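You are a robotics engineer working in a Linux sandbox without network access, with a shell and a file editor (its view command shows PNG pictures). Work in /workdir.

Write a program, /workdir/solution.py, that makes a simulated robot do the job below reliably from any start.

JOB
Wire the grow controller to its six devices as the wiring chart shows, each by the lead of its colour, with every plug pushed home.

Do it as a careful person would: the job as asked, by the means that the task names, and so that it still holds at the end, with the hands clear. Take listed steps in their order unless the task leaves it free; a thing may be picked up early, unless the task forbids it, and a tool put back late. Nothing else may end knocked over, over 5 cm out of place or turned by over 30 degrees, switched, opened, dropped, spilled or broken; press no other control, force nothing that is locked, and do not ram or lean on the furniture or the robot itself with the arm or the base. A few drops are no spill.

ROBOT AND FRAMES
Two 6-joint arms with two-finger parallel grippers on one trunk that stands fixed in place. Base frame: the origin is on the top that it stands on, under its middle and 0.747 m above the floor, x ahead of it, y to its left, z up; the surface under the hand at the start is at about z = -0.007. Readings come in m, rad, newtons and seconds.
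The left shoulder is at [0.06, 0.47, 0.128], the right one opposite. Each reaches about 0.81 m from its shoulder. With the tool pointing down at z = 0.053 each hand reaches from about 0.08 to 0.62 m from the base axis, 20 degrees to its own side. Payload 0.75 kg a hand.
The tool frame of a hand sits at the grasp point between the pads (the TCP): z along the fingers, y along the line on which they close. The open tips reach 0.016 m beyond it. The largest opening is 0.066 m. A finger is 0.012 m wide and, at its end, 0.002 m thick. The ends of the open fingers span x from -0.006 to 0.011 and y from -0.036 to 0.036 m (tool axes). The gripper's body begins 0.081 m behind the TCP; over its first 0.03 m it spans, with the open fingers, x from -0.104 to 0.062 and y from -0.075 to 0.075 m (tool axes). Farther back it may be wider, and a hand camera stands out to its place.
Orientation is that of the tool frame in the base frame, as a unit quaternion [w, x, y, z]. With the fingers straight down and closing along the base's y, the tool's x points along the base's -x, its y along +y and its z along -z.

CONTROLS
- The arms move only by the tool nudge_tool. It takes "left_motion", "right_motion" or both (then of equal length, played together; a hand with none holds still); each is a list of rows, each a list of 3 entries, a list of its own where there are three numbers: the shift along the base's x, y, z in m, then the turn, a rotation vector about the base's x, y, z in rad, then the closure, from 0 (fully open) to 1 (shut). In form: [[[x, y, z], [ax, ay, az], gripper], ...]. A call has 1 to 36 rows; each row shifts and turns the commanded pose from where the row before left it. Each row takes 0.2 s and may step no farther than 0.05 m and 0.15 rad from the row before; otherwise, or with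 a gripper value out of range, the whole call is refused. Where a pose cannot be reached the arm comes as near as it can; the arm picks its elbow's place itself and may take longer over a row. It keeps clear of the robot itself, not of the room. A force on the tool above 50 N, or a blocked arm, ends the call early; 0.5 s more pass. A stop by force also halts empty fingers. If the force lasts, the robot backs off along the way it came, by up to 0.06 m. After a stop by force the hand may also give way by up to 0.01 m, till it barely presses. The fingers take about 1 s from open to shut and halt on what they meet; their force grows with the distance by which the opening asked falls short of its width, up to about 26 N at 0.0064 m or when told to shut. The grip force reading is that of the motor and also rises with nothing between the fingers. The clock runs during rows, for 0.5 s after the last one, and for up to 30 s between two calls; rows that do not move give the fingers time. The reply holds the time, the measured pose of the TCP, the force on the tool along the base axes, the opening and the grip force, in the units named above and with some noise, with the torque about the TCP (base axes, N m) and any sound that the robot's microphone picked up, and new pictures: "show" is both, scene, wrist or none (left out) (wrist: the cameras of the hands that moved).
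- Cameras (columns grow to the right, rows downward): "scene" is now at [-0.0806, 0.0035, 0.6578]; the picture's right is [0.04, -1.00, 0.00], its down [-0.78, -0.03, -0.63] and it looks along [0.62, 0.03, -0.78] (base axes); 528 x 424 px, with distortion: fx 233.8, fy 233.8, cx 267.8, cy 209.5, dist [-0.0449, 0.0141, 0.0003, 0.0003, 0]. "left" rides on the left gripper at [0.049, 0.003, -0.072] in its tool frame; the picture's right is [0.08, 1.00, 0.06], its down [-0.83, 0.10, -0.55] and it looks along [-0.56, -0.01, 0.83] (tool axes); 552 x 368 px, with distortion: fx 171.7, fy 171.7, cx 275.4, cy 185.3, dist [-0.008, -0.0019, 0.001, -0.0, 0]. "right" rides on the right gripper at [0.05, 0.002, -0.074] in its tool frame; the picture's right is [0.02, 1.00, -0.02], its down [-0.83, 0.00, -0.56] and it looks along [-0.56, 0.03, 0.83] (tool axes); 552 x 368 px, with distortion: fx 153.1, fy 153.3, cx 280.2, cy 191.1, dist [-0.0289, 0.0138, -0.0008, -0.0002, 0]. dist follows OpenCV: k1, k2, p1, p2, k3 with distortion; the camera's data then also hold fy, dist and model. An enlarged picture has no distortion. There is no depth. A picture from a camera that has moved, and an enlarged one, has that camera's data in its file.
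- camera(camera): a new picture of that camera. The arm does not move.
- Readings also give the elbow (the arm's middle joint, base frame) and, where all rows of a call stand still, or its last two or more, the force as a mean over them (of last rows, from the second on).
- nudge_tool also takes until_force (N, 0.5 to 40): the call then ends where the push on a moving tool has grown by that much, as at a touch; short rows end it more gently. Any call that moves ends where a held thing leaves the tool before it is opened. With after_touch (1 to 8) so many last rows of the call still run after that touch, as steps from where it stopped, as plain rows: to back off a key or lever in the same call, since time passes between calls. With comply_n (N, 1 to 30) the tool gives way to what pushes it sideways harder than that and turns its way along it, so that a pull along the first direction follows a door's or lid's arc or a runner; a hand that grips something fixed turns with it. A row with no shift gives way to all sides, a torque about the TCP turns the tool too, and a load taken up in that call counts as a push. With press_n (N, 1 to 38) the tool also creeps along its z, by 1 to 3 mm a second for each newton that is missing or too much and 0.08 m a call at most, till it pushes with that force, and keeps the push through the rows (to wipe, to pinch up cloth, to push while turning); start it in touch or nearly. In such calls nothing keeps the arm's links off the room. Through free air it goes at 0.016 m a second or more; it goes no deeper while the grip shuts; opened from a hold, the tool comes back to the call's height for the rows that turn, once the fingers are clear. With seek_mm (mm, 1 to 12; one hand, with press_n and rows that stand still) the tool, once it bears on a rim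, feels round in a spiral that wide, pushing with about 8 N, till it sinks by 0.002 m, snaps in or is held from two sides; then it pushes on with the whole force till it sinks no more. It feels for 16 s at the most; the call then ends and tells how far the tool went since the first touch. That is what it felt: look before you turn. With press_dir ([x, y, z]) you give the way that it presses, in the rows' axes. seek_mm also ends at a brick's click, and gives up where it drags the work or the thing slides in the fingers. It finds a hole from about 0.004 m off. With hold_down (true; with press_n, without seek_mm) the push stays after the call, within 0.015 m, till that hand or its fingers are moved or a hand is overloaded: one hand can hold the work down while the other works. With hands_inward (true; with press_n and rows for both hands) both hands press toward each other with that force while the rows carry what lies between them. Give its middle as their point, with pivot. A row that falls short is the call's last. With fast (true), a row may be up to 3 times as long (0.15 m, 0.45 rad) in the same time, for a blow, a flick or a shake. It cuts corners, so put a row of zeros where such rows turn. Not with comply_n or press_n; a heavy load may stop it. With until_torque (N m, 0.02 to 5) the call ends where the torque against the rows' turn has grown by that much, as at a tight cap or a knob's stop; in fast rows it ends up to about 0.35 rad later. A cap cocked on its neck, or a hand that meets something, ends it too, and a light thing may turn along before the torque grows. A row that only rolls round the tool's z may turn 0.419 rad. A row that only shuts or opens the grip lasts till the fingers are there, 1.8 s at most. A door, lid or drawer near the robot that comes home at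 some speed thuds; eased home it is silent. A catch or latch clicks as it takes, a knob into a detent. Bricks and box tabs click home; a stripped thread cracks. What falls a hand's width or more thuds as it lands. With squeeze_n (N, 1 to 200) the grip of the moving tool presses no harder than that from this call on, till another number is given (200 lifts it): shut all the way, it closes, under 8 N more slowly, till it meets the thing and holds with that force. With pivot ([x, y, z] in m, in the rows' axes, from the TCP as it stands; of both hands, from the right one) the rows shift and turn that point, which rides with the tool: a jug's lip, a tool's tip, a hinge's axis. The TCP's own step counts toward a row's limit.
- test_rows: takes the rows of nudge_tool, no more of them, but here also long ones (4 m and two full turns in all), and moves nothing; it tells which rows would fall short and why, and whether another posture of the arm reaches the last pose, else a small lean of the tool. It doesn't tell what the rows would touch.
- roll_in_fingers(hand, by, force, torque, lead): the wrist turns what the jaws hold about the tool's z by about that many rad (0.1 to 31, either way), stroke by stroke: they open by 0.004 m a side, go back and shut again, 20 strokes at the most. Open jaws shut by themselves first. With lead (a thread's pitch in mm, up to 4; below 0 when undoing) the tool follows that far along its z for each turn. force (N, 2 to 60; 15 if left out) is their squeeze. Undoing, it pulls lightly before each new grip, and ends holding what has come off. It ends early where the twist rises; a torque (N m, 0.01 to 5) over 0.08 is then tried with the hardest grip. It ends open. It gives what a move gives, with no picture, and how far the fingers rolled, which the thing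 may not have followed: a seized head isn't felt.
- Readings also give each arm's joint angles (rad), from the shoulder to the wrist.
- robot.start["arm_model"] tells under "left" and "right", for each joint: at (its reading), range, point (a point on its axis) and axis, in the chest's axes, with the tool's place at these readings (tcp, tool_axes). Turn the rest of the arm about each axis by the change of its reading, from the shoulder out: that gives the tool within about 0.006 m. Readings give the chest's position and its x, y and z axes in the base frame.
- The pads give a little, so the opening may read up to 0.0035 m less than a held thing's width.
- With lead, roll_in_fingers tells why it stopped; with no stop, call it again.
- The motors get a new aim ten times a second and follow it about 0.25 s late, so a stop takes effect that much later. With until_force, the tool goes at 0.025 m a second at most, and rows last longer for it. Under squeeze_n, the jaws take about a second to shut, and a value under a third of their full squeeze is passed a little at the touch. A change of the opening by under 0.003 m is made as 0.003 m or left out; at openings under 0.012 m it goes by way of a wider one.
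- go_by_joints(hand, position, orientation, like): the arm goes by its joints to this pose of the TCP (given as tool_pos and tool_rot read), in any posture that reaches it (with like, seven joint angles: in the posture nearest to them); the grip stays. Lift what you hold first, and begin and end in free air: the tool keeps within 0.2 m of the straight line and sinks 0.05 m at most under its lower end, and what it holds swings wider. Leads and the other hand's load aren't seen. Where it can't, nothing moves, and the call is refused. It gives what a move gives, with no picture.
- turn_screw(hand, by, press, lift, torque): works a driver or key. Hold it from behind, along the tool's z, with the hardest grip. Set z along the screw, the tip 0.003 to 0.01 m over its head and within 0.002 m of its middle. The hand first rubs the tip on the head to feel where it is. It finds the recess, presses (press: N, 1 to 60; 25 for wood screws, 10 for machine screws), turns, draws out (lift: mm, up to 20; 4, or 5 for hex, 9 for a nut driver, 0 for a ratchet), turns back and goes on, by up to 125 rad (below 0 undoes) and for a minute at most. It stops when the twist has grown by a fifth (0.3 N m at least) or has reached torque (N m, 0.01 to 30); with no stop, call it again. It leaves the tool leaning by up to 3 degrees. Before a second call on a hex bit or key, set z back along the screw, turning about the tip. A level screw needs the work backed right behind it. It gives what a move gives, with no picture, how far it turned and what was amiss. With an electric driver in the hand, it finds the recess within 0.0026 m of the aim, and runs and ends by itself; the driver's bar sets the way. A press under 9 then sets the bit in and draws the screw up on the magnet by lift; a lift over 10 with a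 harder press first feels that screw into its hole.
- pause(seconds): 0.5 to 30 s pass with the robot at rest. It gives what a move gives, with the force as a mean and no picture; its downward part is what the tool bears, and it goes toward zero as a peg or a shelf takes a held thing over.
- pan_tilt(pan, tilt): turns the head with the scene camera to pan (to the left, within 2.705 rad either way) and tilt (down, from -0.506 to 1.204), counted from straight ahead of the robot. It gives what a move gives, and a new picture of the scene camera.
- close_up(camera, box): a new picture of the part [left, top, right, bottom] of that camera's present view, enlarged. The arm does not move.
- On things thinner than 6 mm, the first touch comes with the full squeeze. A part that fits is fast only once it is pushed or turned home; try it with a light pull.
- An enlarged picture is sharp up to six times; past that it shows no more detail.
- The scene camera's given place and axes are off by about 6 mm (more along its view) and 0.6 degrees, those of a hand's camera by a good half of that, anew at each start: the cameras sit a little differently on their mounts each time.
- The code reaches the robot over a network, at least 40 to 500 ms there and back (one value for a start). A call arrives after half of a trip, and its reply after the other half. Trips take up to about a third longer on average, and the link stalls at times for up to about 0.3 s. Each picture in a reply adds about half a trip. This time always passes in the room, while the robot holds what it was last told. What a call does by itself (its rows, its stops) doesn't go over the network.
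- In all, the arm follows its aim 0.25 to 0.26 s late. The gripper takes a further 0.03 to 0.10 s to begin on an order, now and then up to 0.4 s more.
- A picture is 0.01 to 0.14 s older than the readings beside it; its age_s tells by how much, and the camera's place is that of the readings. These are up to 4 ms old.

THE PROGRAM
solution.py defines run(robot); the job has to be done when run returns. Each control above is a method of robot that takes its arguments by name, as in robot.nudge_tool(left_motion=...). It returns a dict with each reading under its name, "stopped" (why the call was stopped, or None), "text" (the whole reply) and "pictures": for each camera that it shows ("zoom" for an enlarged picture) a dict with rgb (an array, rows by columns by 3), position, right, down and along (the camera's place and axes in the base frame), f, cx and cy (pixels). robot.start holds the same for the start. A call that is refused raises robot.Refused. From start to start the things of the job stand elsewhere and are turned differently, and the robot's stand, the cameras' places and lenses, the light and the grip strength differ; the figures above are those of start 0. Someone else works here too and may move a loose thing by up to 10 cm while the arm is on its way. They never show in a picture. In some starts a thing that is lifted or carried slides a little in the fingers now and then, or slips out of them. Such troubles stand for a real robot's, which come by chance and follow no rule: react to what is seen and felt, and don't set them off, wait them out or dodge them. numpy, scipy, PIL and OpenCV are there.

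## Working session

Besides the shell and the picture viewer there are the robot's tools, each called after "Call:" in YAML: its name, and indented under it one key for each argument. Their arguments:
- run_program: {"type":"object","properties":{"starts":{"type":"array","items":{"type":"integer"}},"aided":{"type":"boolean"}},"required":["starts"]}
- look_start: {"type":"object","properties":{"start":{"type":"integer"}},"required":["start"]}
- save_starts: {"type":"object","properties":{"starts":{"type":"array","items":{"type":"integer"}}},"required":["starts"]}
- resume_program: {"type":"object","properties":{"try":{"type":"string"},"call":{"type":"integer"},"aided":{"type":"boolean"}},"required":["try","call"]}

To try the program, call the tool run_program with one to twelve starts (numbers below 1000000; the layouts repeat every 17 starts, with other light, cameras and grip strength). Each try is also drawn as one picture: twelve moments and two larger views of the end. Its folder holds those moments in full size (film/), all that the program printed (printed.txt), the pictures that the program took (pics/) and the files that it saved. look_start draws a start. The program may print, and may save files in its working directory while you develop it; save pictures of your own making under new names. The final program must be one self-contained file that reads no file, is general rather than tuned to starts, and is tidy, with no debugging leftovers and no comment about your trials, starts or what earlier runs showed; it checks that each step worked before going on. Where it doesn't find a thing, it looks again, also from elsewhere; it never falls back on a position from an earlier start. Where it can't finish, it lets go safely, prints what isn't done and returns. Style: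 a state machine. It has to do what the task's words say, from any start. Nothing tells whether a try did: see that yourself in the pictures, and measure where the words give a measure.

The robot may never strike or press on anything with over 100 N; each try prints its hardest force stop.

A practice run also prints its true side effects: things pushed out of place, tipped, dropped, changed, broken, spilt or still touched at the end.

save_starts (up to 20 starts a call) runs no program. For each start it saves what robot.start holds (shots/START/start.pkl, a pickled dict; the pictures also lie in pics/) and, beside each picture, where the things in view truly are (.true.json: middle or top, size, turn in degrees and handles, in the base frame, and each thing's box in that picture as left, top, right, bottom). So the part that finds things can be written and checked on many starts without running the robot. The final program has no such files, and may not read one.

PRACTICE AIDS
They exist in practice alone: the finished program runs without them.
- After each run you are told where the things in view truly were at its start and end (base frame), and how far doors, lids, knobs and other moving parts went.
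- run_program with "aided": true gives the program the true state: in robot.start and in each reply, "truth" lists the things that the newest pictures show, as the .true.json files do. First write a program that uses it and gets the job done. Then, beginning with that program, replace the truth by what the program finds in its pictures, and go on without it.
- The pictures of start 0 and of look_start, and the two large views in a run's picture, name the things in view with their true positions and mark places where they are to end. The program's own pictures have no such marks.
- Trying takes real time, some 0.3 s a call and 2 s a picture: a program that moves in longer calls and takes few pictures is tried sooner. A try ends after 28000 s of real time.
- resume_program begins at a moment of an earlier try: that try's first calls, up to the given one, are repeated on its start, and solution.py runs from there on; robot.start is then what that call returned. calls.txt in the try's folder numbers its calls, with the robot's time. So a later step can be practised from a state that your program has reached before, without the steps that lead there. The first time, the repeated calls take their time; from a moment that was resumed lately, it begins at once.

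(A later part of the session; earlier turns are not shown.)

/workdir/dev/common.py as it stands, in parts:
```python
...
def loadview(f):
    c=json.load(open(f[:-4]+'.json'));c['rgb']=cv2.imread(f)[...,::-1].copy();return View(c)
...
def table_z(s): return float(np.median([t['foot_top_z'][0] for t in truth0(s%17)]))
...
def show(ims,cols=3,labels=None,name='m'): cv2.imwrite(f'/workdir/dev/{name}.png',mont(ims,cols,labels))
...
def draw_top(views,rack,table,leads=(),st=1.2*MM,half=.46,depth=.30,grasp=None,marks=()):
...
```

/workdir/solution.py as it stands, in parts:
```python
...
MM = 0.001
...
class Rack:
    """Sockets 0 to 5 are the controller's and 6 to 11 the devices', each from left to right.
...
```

Call:
run_program:
  starts: [1021,1028,1029,1030,1035]
  aided: false

```text
start 1021: the program ran to its end; ended at 914 s after 518 calls; force stops 0; side effects: none; picture: runs/029_start1021/film.png
truly, at the start (base frame, m): red lead middle [0.139, 0.222, 0.002]; red plug middle [0.239, 0.204, 0.006], turned -110.0 degrees; red plug middle [0.197, 0.141, 0.006], turned -154.0 degrees; blue lead middle [0.191, -0.028, 0.002]; blue plug middle [0.306, -0.025, 0.006], turned -101.0 degrees; blue plug middle [0.252, -0.108, 0.006], turned -119.0 degrees; yellow lead middle [0.23, 0.34, 0.002]; yellow plug middle [0.321, 0.272, 0.006], turned -131.0 degrees; yellow plug middle [0.244, 0.249, 0.006], turned -160.0 degrees; black lead middle [0.196, -0.26, 0.002]; black plug middle [0.304, -0.244, 0.006], turned -90.0 degrees; black plug middle [0.278, -0.303, 0.006], turned -96.0 degrees; white lead middle [0.16, 0.054, 0.002]; white plug middle [0.249, 0.104, 0.006], turned -72.0 degrees; white plug middle [0.263, 0.058, 0.006], turned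 -74.0 degrees; green lead middle [0.174, -0.136, 0.003]
truly, at the end (base frame, m): red lead middle [0.307, 0.223, 0.028]; red plug middle [0.376, 0.357, 0.037], turned -91.0 degrees; red plug middle [0.357, 0.08, 0.037], turned -95.0 degrees; blue lead middle [0.275, 0.2, 0.021]; blue plug middle [0.37, 0.278, 0.037], turned -93.0 degrees; blue plug middle [0.359, 0.111, 0.037], turned -95.0 degrees; yellow lead middle [0.268, 0.121, 0.018]; yellow plug middle [0.364, 0.193, 0.036], turned -93.0 degrees; yellow plug middle [0.354, 0.049, 0.037], turned -93.0 degrees; black lead middle [0.25, -0.08, 0.018]; black plug middle [0.347, -0.044, 0.036], turned -94.0 degrees; black plug middle [0.342, -0.126, 0.037], turned -94.0 degrees; white lead middle [0.267, -0.091, 0.026]; white plug middle [0.354, 0.018, 0.037], turned -94.0 degrees; white plug middle [0.337, -0.211, 0.036], turned -95.0 degrees; green lead middle [0.285, -0.149, 0.025]
the green plug has not snapped in
the green plug is not in its socket
the white plug has not snapped in

start 1028: the program ran to its end; ended at 904 s after 520 calls; force stops 1, the hardest at 50 N; side effects: none; picture: runs/029_start1028/film.png
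truly, at the start (base frame, m): red lead middle [0.317, 0.277, -0.005]; red plug middle [0.423, 0.222, -0.003], turned -141.0 degrees; red plug middle [0.332, 0.183, -0.003], turned -132.0 degrees; blue lead middle [0.271, 0.024, -0.007]; blue plug middle [0.36, -0.023, -0.003], turned -132.0 degrees; blue plug middle [0.329, -0.059, -0.003], turned -132.0 degrees; yellow lead middle [0.289, 0.302, -0.007]; yellow plug middle [0.393, 0.332, -0.003], turned -94.0 degrees; yellow plug middle [0.375, 0.235, -0.003], turned -105.0 degrees; black lead middle [0.201, -0.256, -0.007]; black plug middle [0.281, -0.228, -0.003], turned -92.0 degrees; black plug middle [0.31, -0.246, -0.003], turned -80.0 degrees; white lead middle [0.263, 0.146, -0.007]; white plug middle [0.334, 0.068, -0.003], turned -150.0 degrees; white plug middle [0.309, 0.065, -0.003], turned -134.0 degrees; green lead middle [0.135, -0.039, -0.007]
truly, at the end (base frame, m): red lead middle [0.381, 0.209, 0.019]; red plug middle [0.471, 0.33, 0.029], turned -103.0 degrees; red plug middle [0.406, 0.061, 0.028], turned -105.0 degrees; blue lead middle [0.346, 0.192, 0.007]; blue plug middle [0.452, 0.253, 0.028], turned -104.0 degrees; blue plug middle [0.414, 0.092, 0.028], turned -104.0 degrees; yellow lead middle [0.326, 0.124, 0.01]; yellow plug middle [0.433, 0.17, 0.028], turned -105.0 degrees; yellow plug middle [0.398, 0.03, 0.028], turned -105.0 degrees; black lead middle [0.273, -0.08, 0.011]; black plug middle [0.376, -0.063, 0.028], turned -103.0 degrees; black plug middle [0.357, -0.142, 0.028], turned -102.0 degrees; white lead middle [0.291, -0.094, 0.01]; white plug middle [0.393, -0.002, 0.028], turned -103.0 degrees; white plug middle [0.339, -0.224, 0.028], turned -105.0 degrees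; green lead middle [0.296, -0.154, 0.019]

start 1029: the program ran to its end; ended at 964 s after 555 calls; force stops 0; side effects: none; picture: runs/029_start1029/film.png
truly, at the start (base frame, m): red lead middle [0.273, 0.118, -0.003]; red plug middle [0.375, 0.153, 0.002], turned -92.0 degrees; red plug middle [0.364, 0.069, 0.002], turned -97.0 degrees; blue lead middle [0.17, -0.078, -0.003]; blue plug middle [0.275, -0.076, 0.002], turned -99.0 degrees; blue plug middle [0.247, -0.138, 0.002], turned -131.0 degrees; yellow lead middle [0.257, 0.351, -0.003]; yellow plug middle [0.337, 0.301, 0.002], turned -149.0 degrees; yellow plug middle [0.295, 0.249, 0.002], turned -151.0 degrees; black lead middle [0.243, -0.382, -0.003]; black plug middle [0.29, -0.283, 0.002], turned -33.0 degrees; black plug middle [0.317, -0.333, 0.002], turned -31.0 degrees; white lead middle [0.162, 0.001, -0.003]; white plug middle [0.269, 0.037, 0.002], turned -80.0 degrees; white plug middle [0.252, -0.025, 0.002], turned -85.0 degrees; green lead middle [0.236, -0.217, -0.003]
truly, at the end (base frame, m): red lead middle [0.335, 0.135, 0.018]; red plug middle [0.406, 0.267, 0.032], turned -95.0 degrees; red plug middle [0.378, -0.01, 0.032], turned -97.0 degrees; blue lead middle [0.301, 0.11, 0.013]; blue plug middle [0.397, 0.187, 0.031], turned -95.0 degrees; blue plug middle [0.381, 0.02, 0.032], turned -96.0 degrees; yellow lead middle [0.291, 0.038, 0.013]; yellow plug middle [0.389, 0.103, 0.031], turned -96.0 degrees; yellow plug middle [0.374, -0.041, 0.031], turned -97.0 degrees; black lead middle [0.266, -0.163, 0.014]; black plug middle [0.365, -0.133, 0.031], turned -95.0 degrees; black plug middle [0.356, -0.216, 0.031], turned -95.0 degrees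; white lead middle [0.285, -0.178, 0.013]; white plug middle [0.373, -0.072, 0.032], turned -95.0 degrees; white plug middle [0.349, -0.3, 0.032], turned -97.0 degrees; green lead middle [0.3, -0.236, 0.022]
the blue plug does not find its socket

start 1030: the program ran to its end; ended at 898 s after 579 calls; force stops 1, the hardest at 50 N; side effects: none; picture: runs/029_start1030/film.png
truly, at the start (base frame, m): red lead middle [0.163, 0.091, -0.004]; red plug middle [0.249, 0.129, 0.0], turned -91.0 degrees; red plug middle [0.27, 0.052, 0.0], turned -101.0 degrees; blue lead middle [0.12, -0.086, -0.004]; blue plug middle [0.215, -0.054, 0.0], turned -85.0 degrees; blue plug middle [0.22, -0.102, 0.0], turned -85.0 degrees; yellow lead middle [0.227, 0.202, -0.004]; yellow plug middle [0.31, 0.263, 0.0], turned -67.0 degrees; yellow plug middle [0.332, 0.186, 0.0], turned -86.0 degrees; black lead middle [0.143, -0.259, -0.003]; black plug middle [0.216, -0.308, 0.0], turned -132.0 degrees; black plug middle [0.205, -0.343, 0.0], turned -144.0 degrees; white lead middle [0.178, -0.004, -0.004]; white plug middle [0.282, -0.002, 0.0], turned -98.0 degrees; white plug middle [0.268, -0.034, 0.0], turned -93.0 degrees; green lead middle [0.123, -0.164, -0.004]
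truly, at the end (base frame, m): red lead middle [0.296, 0.133, 0.017]; red plug middle [0.381, 0.258, 0.03], turned -101.0 degrees; red plug middle [0.322, -0.015, 0.03], turned -104.0 degrees; blue lead middle [0.259, 0.116, 0.014]; blue plug middle [0.363, 0.18, 0.03], turned -101.0 degrees; blue plug middle [0.328, 0.015, 0.03], turned -102.0 degrees; yellow lead middle [0.242, 0.045, 0.012]; yellow plug middle [0.346, 0.097, 0.03], turned -103.0 degrees; yellow plug middle [0.315, -0.044, 0.03], turned -103.0 degrees; black lead middle [0.197, -0.151, 0.012]; black plug middle [0.296, -0.134, 0.03], turned -102.0 degrees; black plug middle [0.278, -0.216, 0.03], turned -103.0 degrees; white lead middle [0.208, -0.172, 0.02]; white plug middle [0.31, -0.075, 0.03], turned -102.0 degrees; white plug middle [0.261, -0.299, 0.03], turned -103.0 degrees; green lead middle [0.221, -0.23, 0.024]
the right arm was stopped: stopped in row 12 (right hand): the held thing left the tool; the commanded pose is now the measured one
the yellow plug has not snapped in
the yellow plug has not snapped in

start 1035: the program ran to its end; ended at 813 s after 457 calls; force stops 0; side effects: none; picture: runs/029_start1035/film.png
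truly, at the start (base frame, m): red lead middle [0.213, 0.128, 0.001]; red plug middle [0.319, 0.157, 0.005], turned -91.0 degrees; red plug middle [0.294, 0.06, 0.005], turned -111.0 degrees; blue lead middle [0.113, -0.156, 0.004]; blue plug middle [0.167, -0.061, 0.005], turned -40.0 degrees; blue plug middle [0.212, -0.146, 0.005], turned -47.0 degrees; yellow lead middle [0.226, 0.297, 0.001]; yellow plug middle [0.326, 0.256, 0.005], turned -123.0 degrees; yellow plug middle [0.276, 0.217, 0.005], turned -127.0 degrees; black lead middle [0.129, -0.273, 0.001]; black plug middle [0.223, -0.287, 0.005], turned -109.0 degrees; black plug middle [0.218, -0.313, 0.005], turned -108.0 degrees; white lead middle [0.212, 0.037, 0.001]; white plug middle [0.311, -0.016, 0.005], turned -136.0 degrees; white plug middle [0.264, -0.035, 0.005], turned -124.0 degrees; green lead middle [0.156, -0.184, 0.006]
truly, at the end (base frame, m): red lead middle [0.29, 0.126, 0.028]; red plug middle [0.366, 0.258, 0.034], turned -96.0 degrees; red plug middle [0.33, -0.019, 0.033], turned -99.0 degrees; blue lead middle [0.259, 0.109, 0.021]; blue plug middle [0.354, 0.179, 0.034], turned -96.0 degrees; blue plug middle [0.333, 0.01, 0.034], turned -99.0 degrees; yellow lead middle [0.246, 0.037, 0.018]; yellow plug middle [0.344, 0.095, 0.034], turned -97.0 degrees; yellow plug middle [0.326, -0.049, 0.034], turned -99.0 degrees; black lead middle [0.215, -0.17, 0.016]; black plug middle [0.314, -0.137, 0.034], turned -97.0 degrees; black plug middle [0.303, -0.222, 0.034], turned -97.0 degrees; white lead middle [0.23, -0.186, 0.023]; white plug middle [0.324, -0.079, 0.034], turned -96.0 degrees; white plug middle [0.292, -0.306, 0.034], turned -98.0 degrees; green lead middle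 [0.248, -0.24, 0.025]
the black plug has slid in the fingers
```

```bash
cd /workdir && cat dev/v028.py && echo ---- && cat dev/mont.py && echo ---- && ls runs/028_start1036
```

```text
from common import *
# true end places (mm) in socket order 6,1,7,0,8,2,5,9,3,10
T={1020:'404 331 434 53 412 251 431 83 422 168 438 23 447 -66 456 -151 443 -6 466 -235',
1022:'325 360 349 85 332 281 346 116 339 196 352 53 360 -42 367 -123 357 21 377 -207',
1025:'428 218 376 -56 412 140 381 -26 397 56 370 -86 353 -176 337 -258 367 -116 321 -341',
1031:'298 382 332 105 307 303 328 135 318 218 336 75 347 -15 357 -99 342 45 369 -183',
1036:'343 374 383 98 353 295 379 127 367 211 388 68 401 -21 413 -105 394 38 427 -189',
1023:'408 236 355 -37 392 158 361 -7 377 75 349 -67 332 -157 316 -239 346 -98 301 -323',
1026:'312 295 269 22 299 216 274 53 286 133 264 -9 249 -104 236 -184 261 -42 225 -267',
1032:'410 211 356 -62 393 132 362 -31 378 49 349 -93 331 -184 316 -265 346 -123 301 -348',
1033:'232 367 291 97 249 289 285 128 267 206 298 66 319 -28 336 -107 307 34 356 -189',
1027:'386 256 348 -19 374 177 352 11 363 93 343 -50 331 -142 319 -224 341 -81 309 -308',
1024:'342 335 278 63 322 258 284 92 305 175 271 34 251 -53 231 -137 267 4 212 -220',
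1034:'297 371 350 98 310 293 344 127 328 210 356 69 373 -21 389 -104 363 38 406 -187'}
ims=[];lab=[]
for s,t in T.items():
    p=np.array(t.split(),float).reshape(-1,2);k=np.polyfit(p[:,1],p[:,0],1);print(s,'stand-out from common line',np.round(np.polyval(k,p[:,1])-p[:,0],1))
    c=(p[3]+p[6])/2*MM;z=table_z(s);rack=Rack(np.r_[c,z+.037,-np.arctan(k[0]),.031,np.zeros(18)])
    V=[loadview(f) for f in sorted(glob.glob('/workdir/runs/028_start%d/pics/*.png'%s))[-5:]]
    ims.append(draw_top(V,rack,z,st=1.0*MM,half=.42,depth=.17));lab.append('%d'%s)
show(ims,2,lab)
----
import sys,cv2,numpy as np
def mont(ims,cols=3,labels=None):
    h=max(i.shape[0] for i in ims);w=max(i.shape[1] for i in ims)
    rows=(len(ims)+cols-1)//cols
    g=np.zeros((rows*h,cols*w,3),np.uint8)
    for k,i in enumerate(ims):
        r,c=divmod(k,cols); g[r*h:r*h+i.shape[0],c*w:c*w+i.shape[1]]=i
        if labels: cv2.putText(g,str(labels[k]),(c*w+3,r*h+14),0,0.5,(255,0,255),1)
    return g
if __name__=='__main__':
    out,cols=sys.argv[1],int(sys.argv[2]); fs=sys.argv[3:]
    cv2.imwrite(out,mont([cv2.imread(f) for f in fs],cols,[f.split('/')[-1][:-4] for f in fs]))
----
calls.txt
film
film.png
pics
printed.txt
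solution.py
```

```bash
cd /workdir/dev && cat > v029.py <<'E'
from common import *
T={1021:'376 357 357 80 370 278 359 111 364 193 354 49 347 -44 342 -126 354 18 337 -211',
1028:'471 330 406 61 452 253 414 92 433 170 398 30 376 -63 357 -142 393 -2 339 -224',
1029:'406 267 378 -10 397 187 381 20 389 103 374 -41 365 -133 356 -216 373 -72 349 -300',
1030:'381 258 322 -15 363 180 328 15 346 97 315 -44 296 -134 278 -216 310 -75 261 -299',
1035:'366 258 330 -19 354 179 333 10 344 95 326 -49 314 -137 303 -222 324 -79 292 -306'}
ims=[];lab=[]
for s,t in T.items():
    p=np.array(t.split(),float).reshape(-1,2);k=np.polyfit(p[:,1],p[:,0],1);print(s,'stand-out from common line',np.round(np.polyval(k,p[:,1])-p[:,0],1))
    u=np.array([k[0],1.]);u/=np.linalg.norm(u)
    c=(p[3]-2.5*31*u)*MM;z=table_z(s);rack=Rack(np.r_[c,z+.037,-np.arctan(k[0]),.031,np.zeros(18)])
    V=[loadview(f) for f in sorted(glob.glob('/workdir/runs/029_start%d/pics/*.png'%s))[-5:]]
    ims.append(draw_top(V,rack,z,st=1.0*MM,half=.42,depth=.17));lab.append('%d'%s)
show(ims,2,lab)
E
python v029.py; cd ..; for s in 1021 1028 1029 1030 1035; do echo "== $s"; cat runs/029_start$s/printed.txt; cmp solution.py runs/029_start$s/solution.py; done; grep -n -i -E "left the tool|stopp|thud" runs/029_start10{28,30}/calls.txt | cut -c1-260 | head; head -3 runs/029_start1030/calls.txt | cut -c1-300; echo; cat runs/02[89]_start*/printed.txt | sed -E 's/(red|blue|yellow|black|white|green) plug/plug/' | sort | uniq -c
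```

```text
1021 stand-out from common line [-0.3 -0.3  0.3 -0.2  0.4  0.5  1.1  0.5 -1.6 -0.4]
1028 stand-out from common line [-0.2  0.4  0.4 -0.2 -0.5  1.   0.7  0.8 -1.7 -0.8]
1029 stand-out from common line [-0.3 -0.2  0.6 -0.2  0.1  0.6  0.4  1.  -1.5 -0.5]
1030 stand-out from common line [-0.5 -0.2  0.7  0.2 -0.1  0.5  0.2  0.6 -1.1 -0.3]
1035 stand-out from common line [-0.6 -0.4  1.2  0.4  0.4 -0.2  0.4  0.4 -2.1  0.5]
== 1021
the green plug has not snapped in
the green plug is not in its socket
the white plug has not snapped in
== 1028
== 1029
the blue plug does not find its socket
== 1030
the right arm was stopped: stopped in row 12 (right hand): the held thing left the tool; the commanded pose is now the measured one
the yellow plug has not snapped in
the yellow plug has not snapped in
== 1035
the black plug has slid in the fingers
1 2.1 s nudge_tool
2 4.5 s nudge_tool
3 5.6 s pan_tilt

      4 the fingers did not get the plug alone
      2 the plug does not find its socket
     19 the plug has not snapped in
      5 the plug has slid in the fingers
      2 the plug is not in its socket
      1 the right arm was stopped: stopped in row 12 (right hand): the held thing left the tool; the commanded pose is now the measured one
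```

View /workdir/runs/029_start1021/film.png

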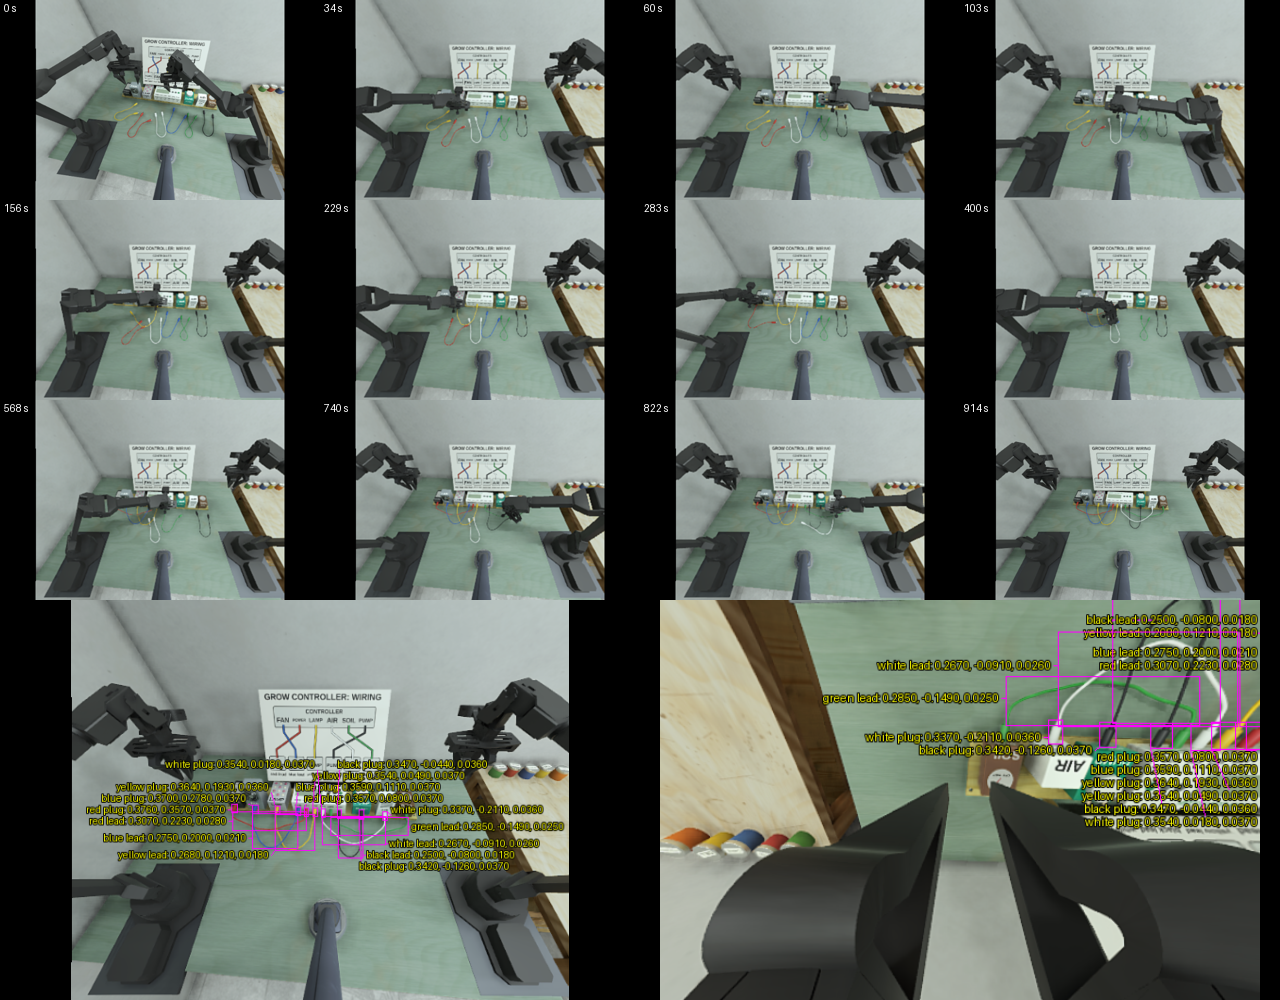

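View /workdir/runs/029_start1030/film.png

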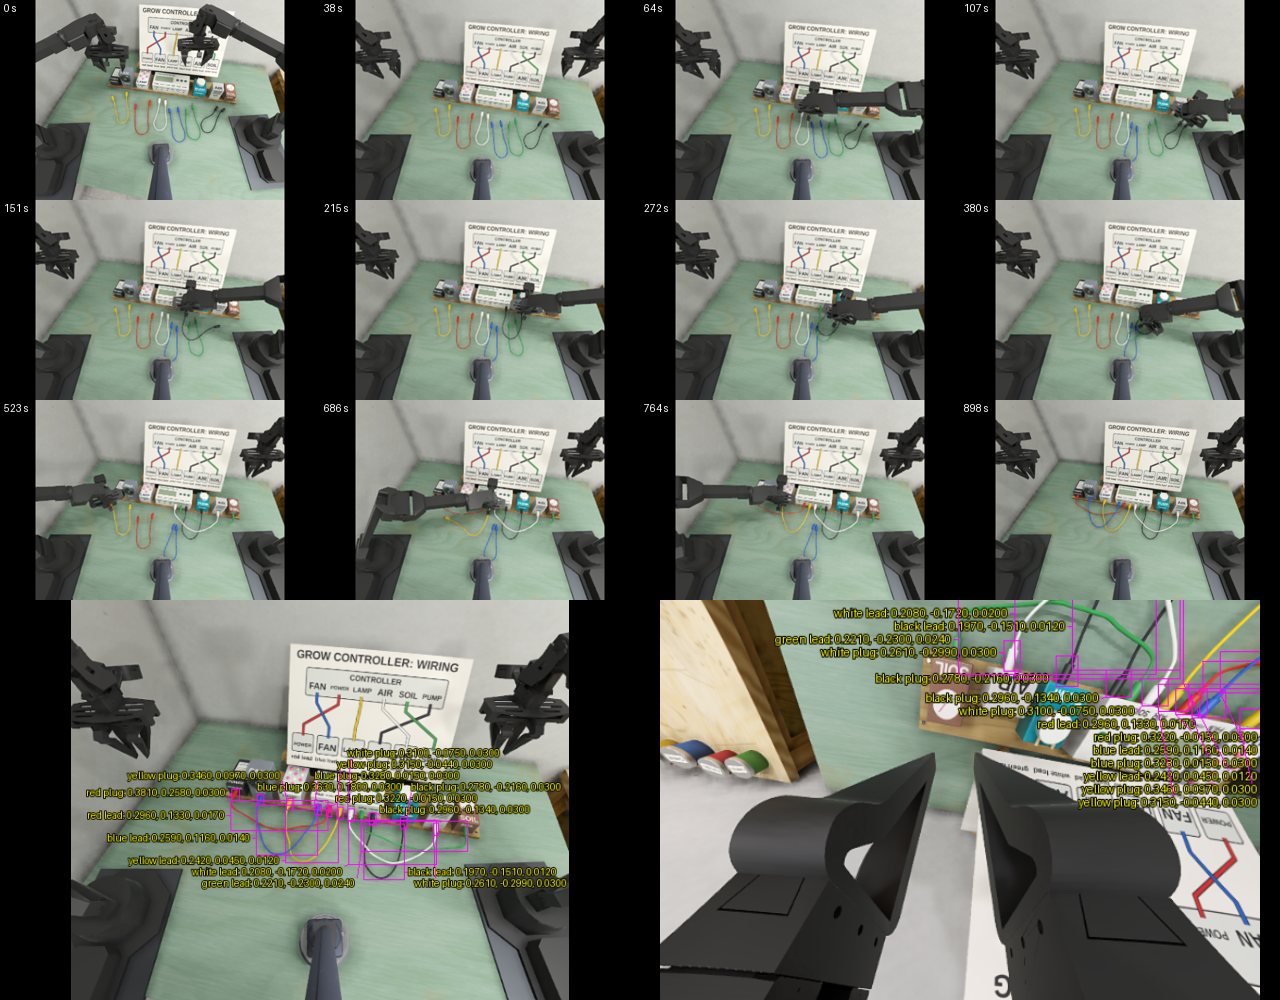

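View /workdir/dev/m.png

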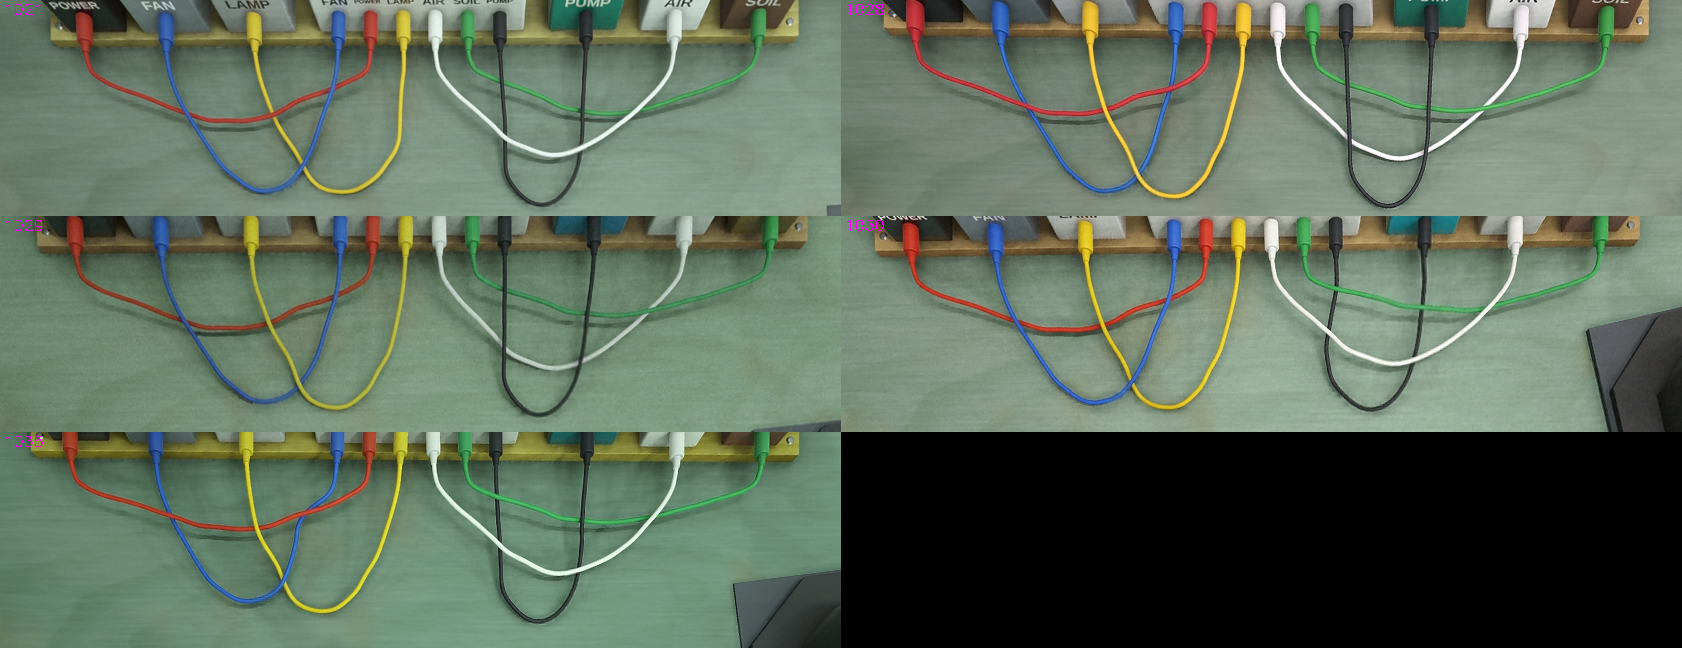

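```bash
cd /workdir && for d in runs/02[89]_start*; do echo "== $d"; sort $d/printed.txt | uniq -c; done; grep -il "not done" runs/02[89]_start*/printed.txt; grep -n -B12 -A6 "is not in its socket" solution.py; md5sum solution.py
```

```text
== runs/028_start1020
== runs/028_start1022
      2 the black plug has not snapped in
      1 the blue plug has not snapped in
      1 the green plug has not snapped in
== runs/028_start1023
      1 the green plug has not snapped in
      1 the red plug has not snapped in
      3 the yellow plug has not snapped in
      1 the yellow plug is not in its socket
== runs/028_start1024
      2 the red plug has not snapped in
== runs/028_start1025
      1 the green plug has not snapped in
== runs/028_start1026
      1 the blue plug has not snapped in
== runs/028_start1027
      1 the black plug has slid in the fingers
      4 the fingers did not get the white plug alone
      1 the yellow plug has slid in the fingers
== runs/028_start1031
      1 the black plug has slid in the fingers
      1 the white plug has not snapped in
== runs/028_start1032
      1 the black plug has slid in the fingers
      1 the blue plug does not find its socket
== runs/028_start1033
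== runs/028_start1034
== runs/028_start1036
      1 the red plug has not snapped in
== runs/029_start1021
      1 the green plug has not snapped in
      1 the green plug is not in its socket
      1 the white plug has not snapped in
== runs/029_start1028
== runs/029_start1029
      1 the blue plug does not find its socket
== runs/029_start1030
      1 the right arm was stopped: stopped in row 12 (right hand): the held thing left the tool; the commanded pose is now the measured one
      2 the yellow plug has not snapped in
== runs/029_start1035
      1 the black plug has slid in the fingers
1898-        """Pushes ever harder, rocking the plug in case it binds, as long as the pads hold it."""
1899-        before_fingers = (self.held.along(BODY_HALF) - FINGER_END) @ self.held.axis - 4.5 * MM
1900-        self.arm.open_to(0.0)
1901-        return self.snap_in(straight(8, 10, 12, 14) + rocking(14, 2) + straight(17) + rocking(17, 4),
1902-                            min(2 * MM, before_fingers))
1903-
1904-    def grip_behind(self):
1905-        """Shifts the fingers onto the relief, where they bear on the body's back and cannot slide."""
1906-        arm, rack = self.arm, self.rack
1907-        seated = seated_plug(rack, self.colour, self.grasp.socket)
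1908-        stand_out = self.look_from_hand(arm, seated.along(-0.01), 0.55).held_stand_out(seated)
1909-        if stand_out is None or stand_out > self.pin_length - 2 * MM:
1910:            raise Trouble(f"the {self.colour} plug is not in its socket")
1911-        arm.grip(arm.opening + 0.007)
1912-        axes, depth = hand_axes(rack.heading, WORK_TILT), self.pin_length - stand_out
1913-        ahead = (BODY_HALF + 4.5 * MM) * rack.inward + 5 * MM * UP
1914-        self.held = replace(seated, middle=FINGER_END + ahead @ axes, axis=rack.inward @ axes)
1915-        self.move_tip([(depth - 0.012, 0, 0), (depth - 0.002, 0, 0)], stride=0.003, trust=0.5)
1916-        arm.grip(PLUG_GRIP)
25c44c994ef45768b6e0eddcc6237ef3  solution.py
```

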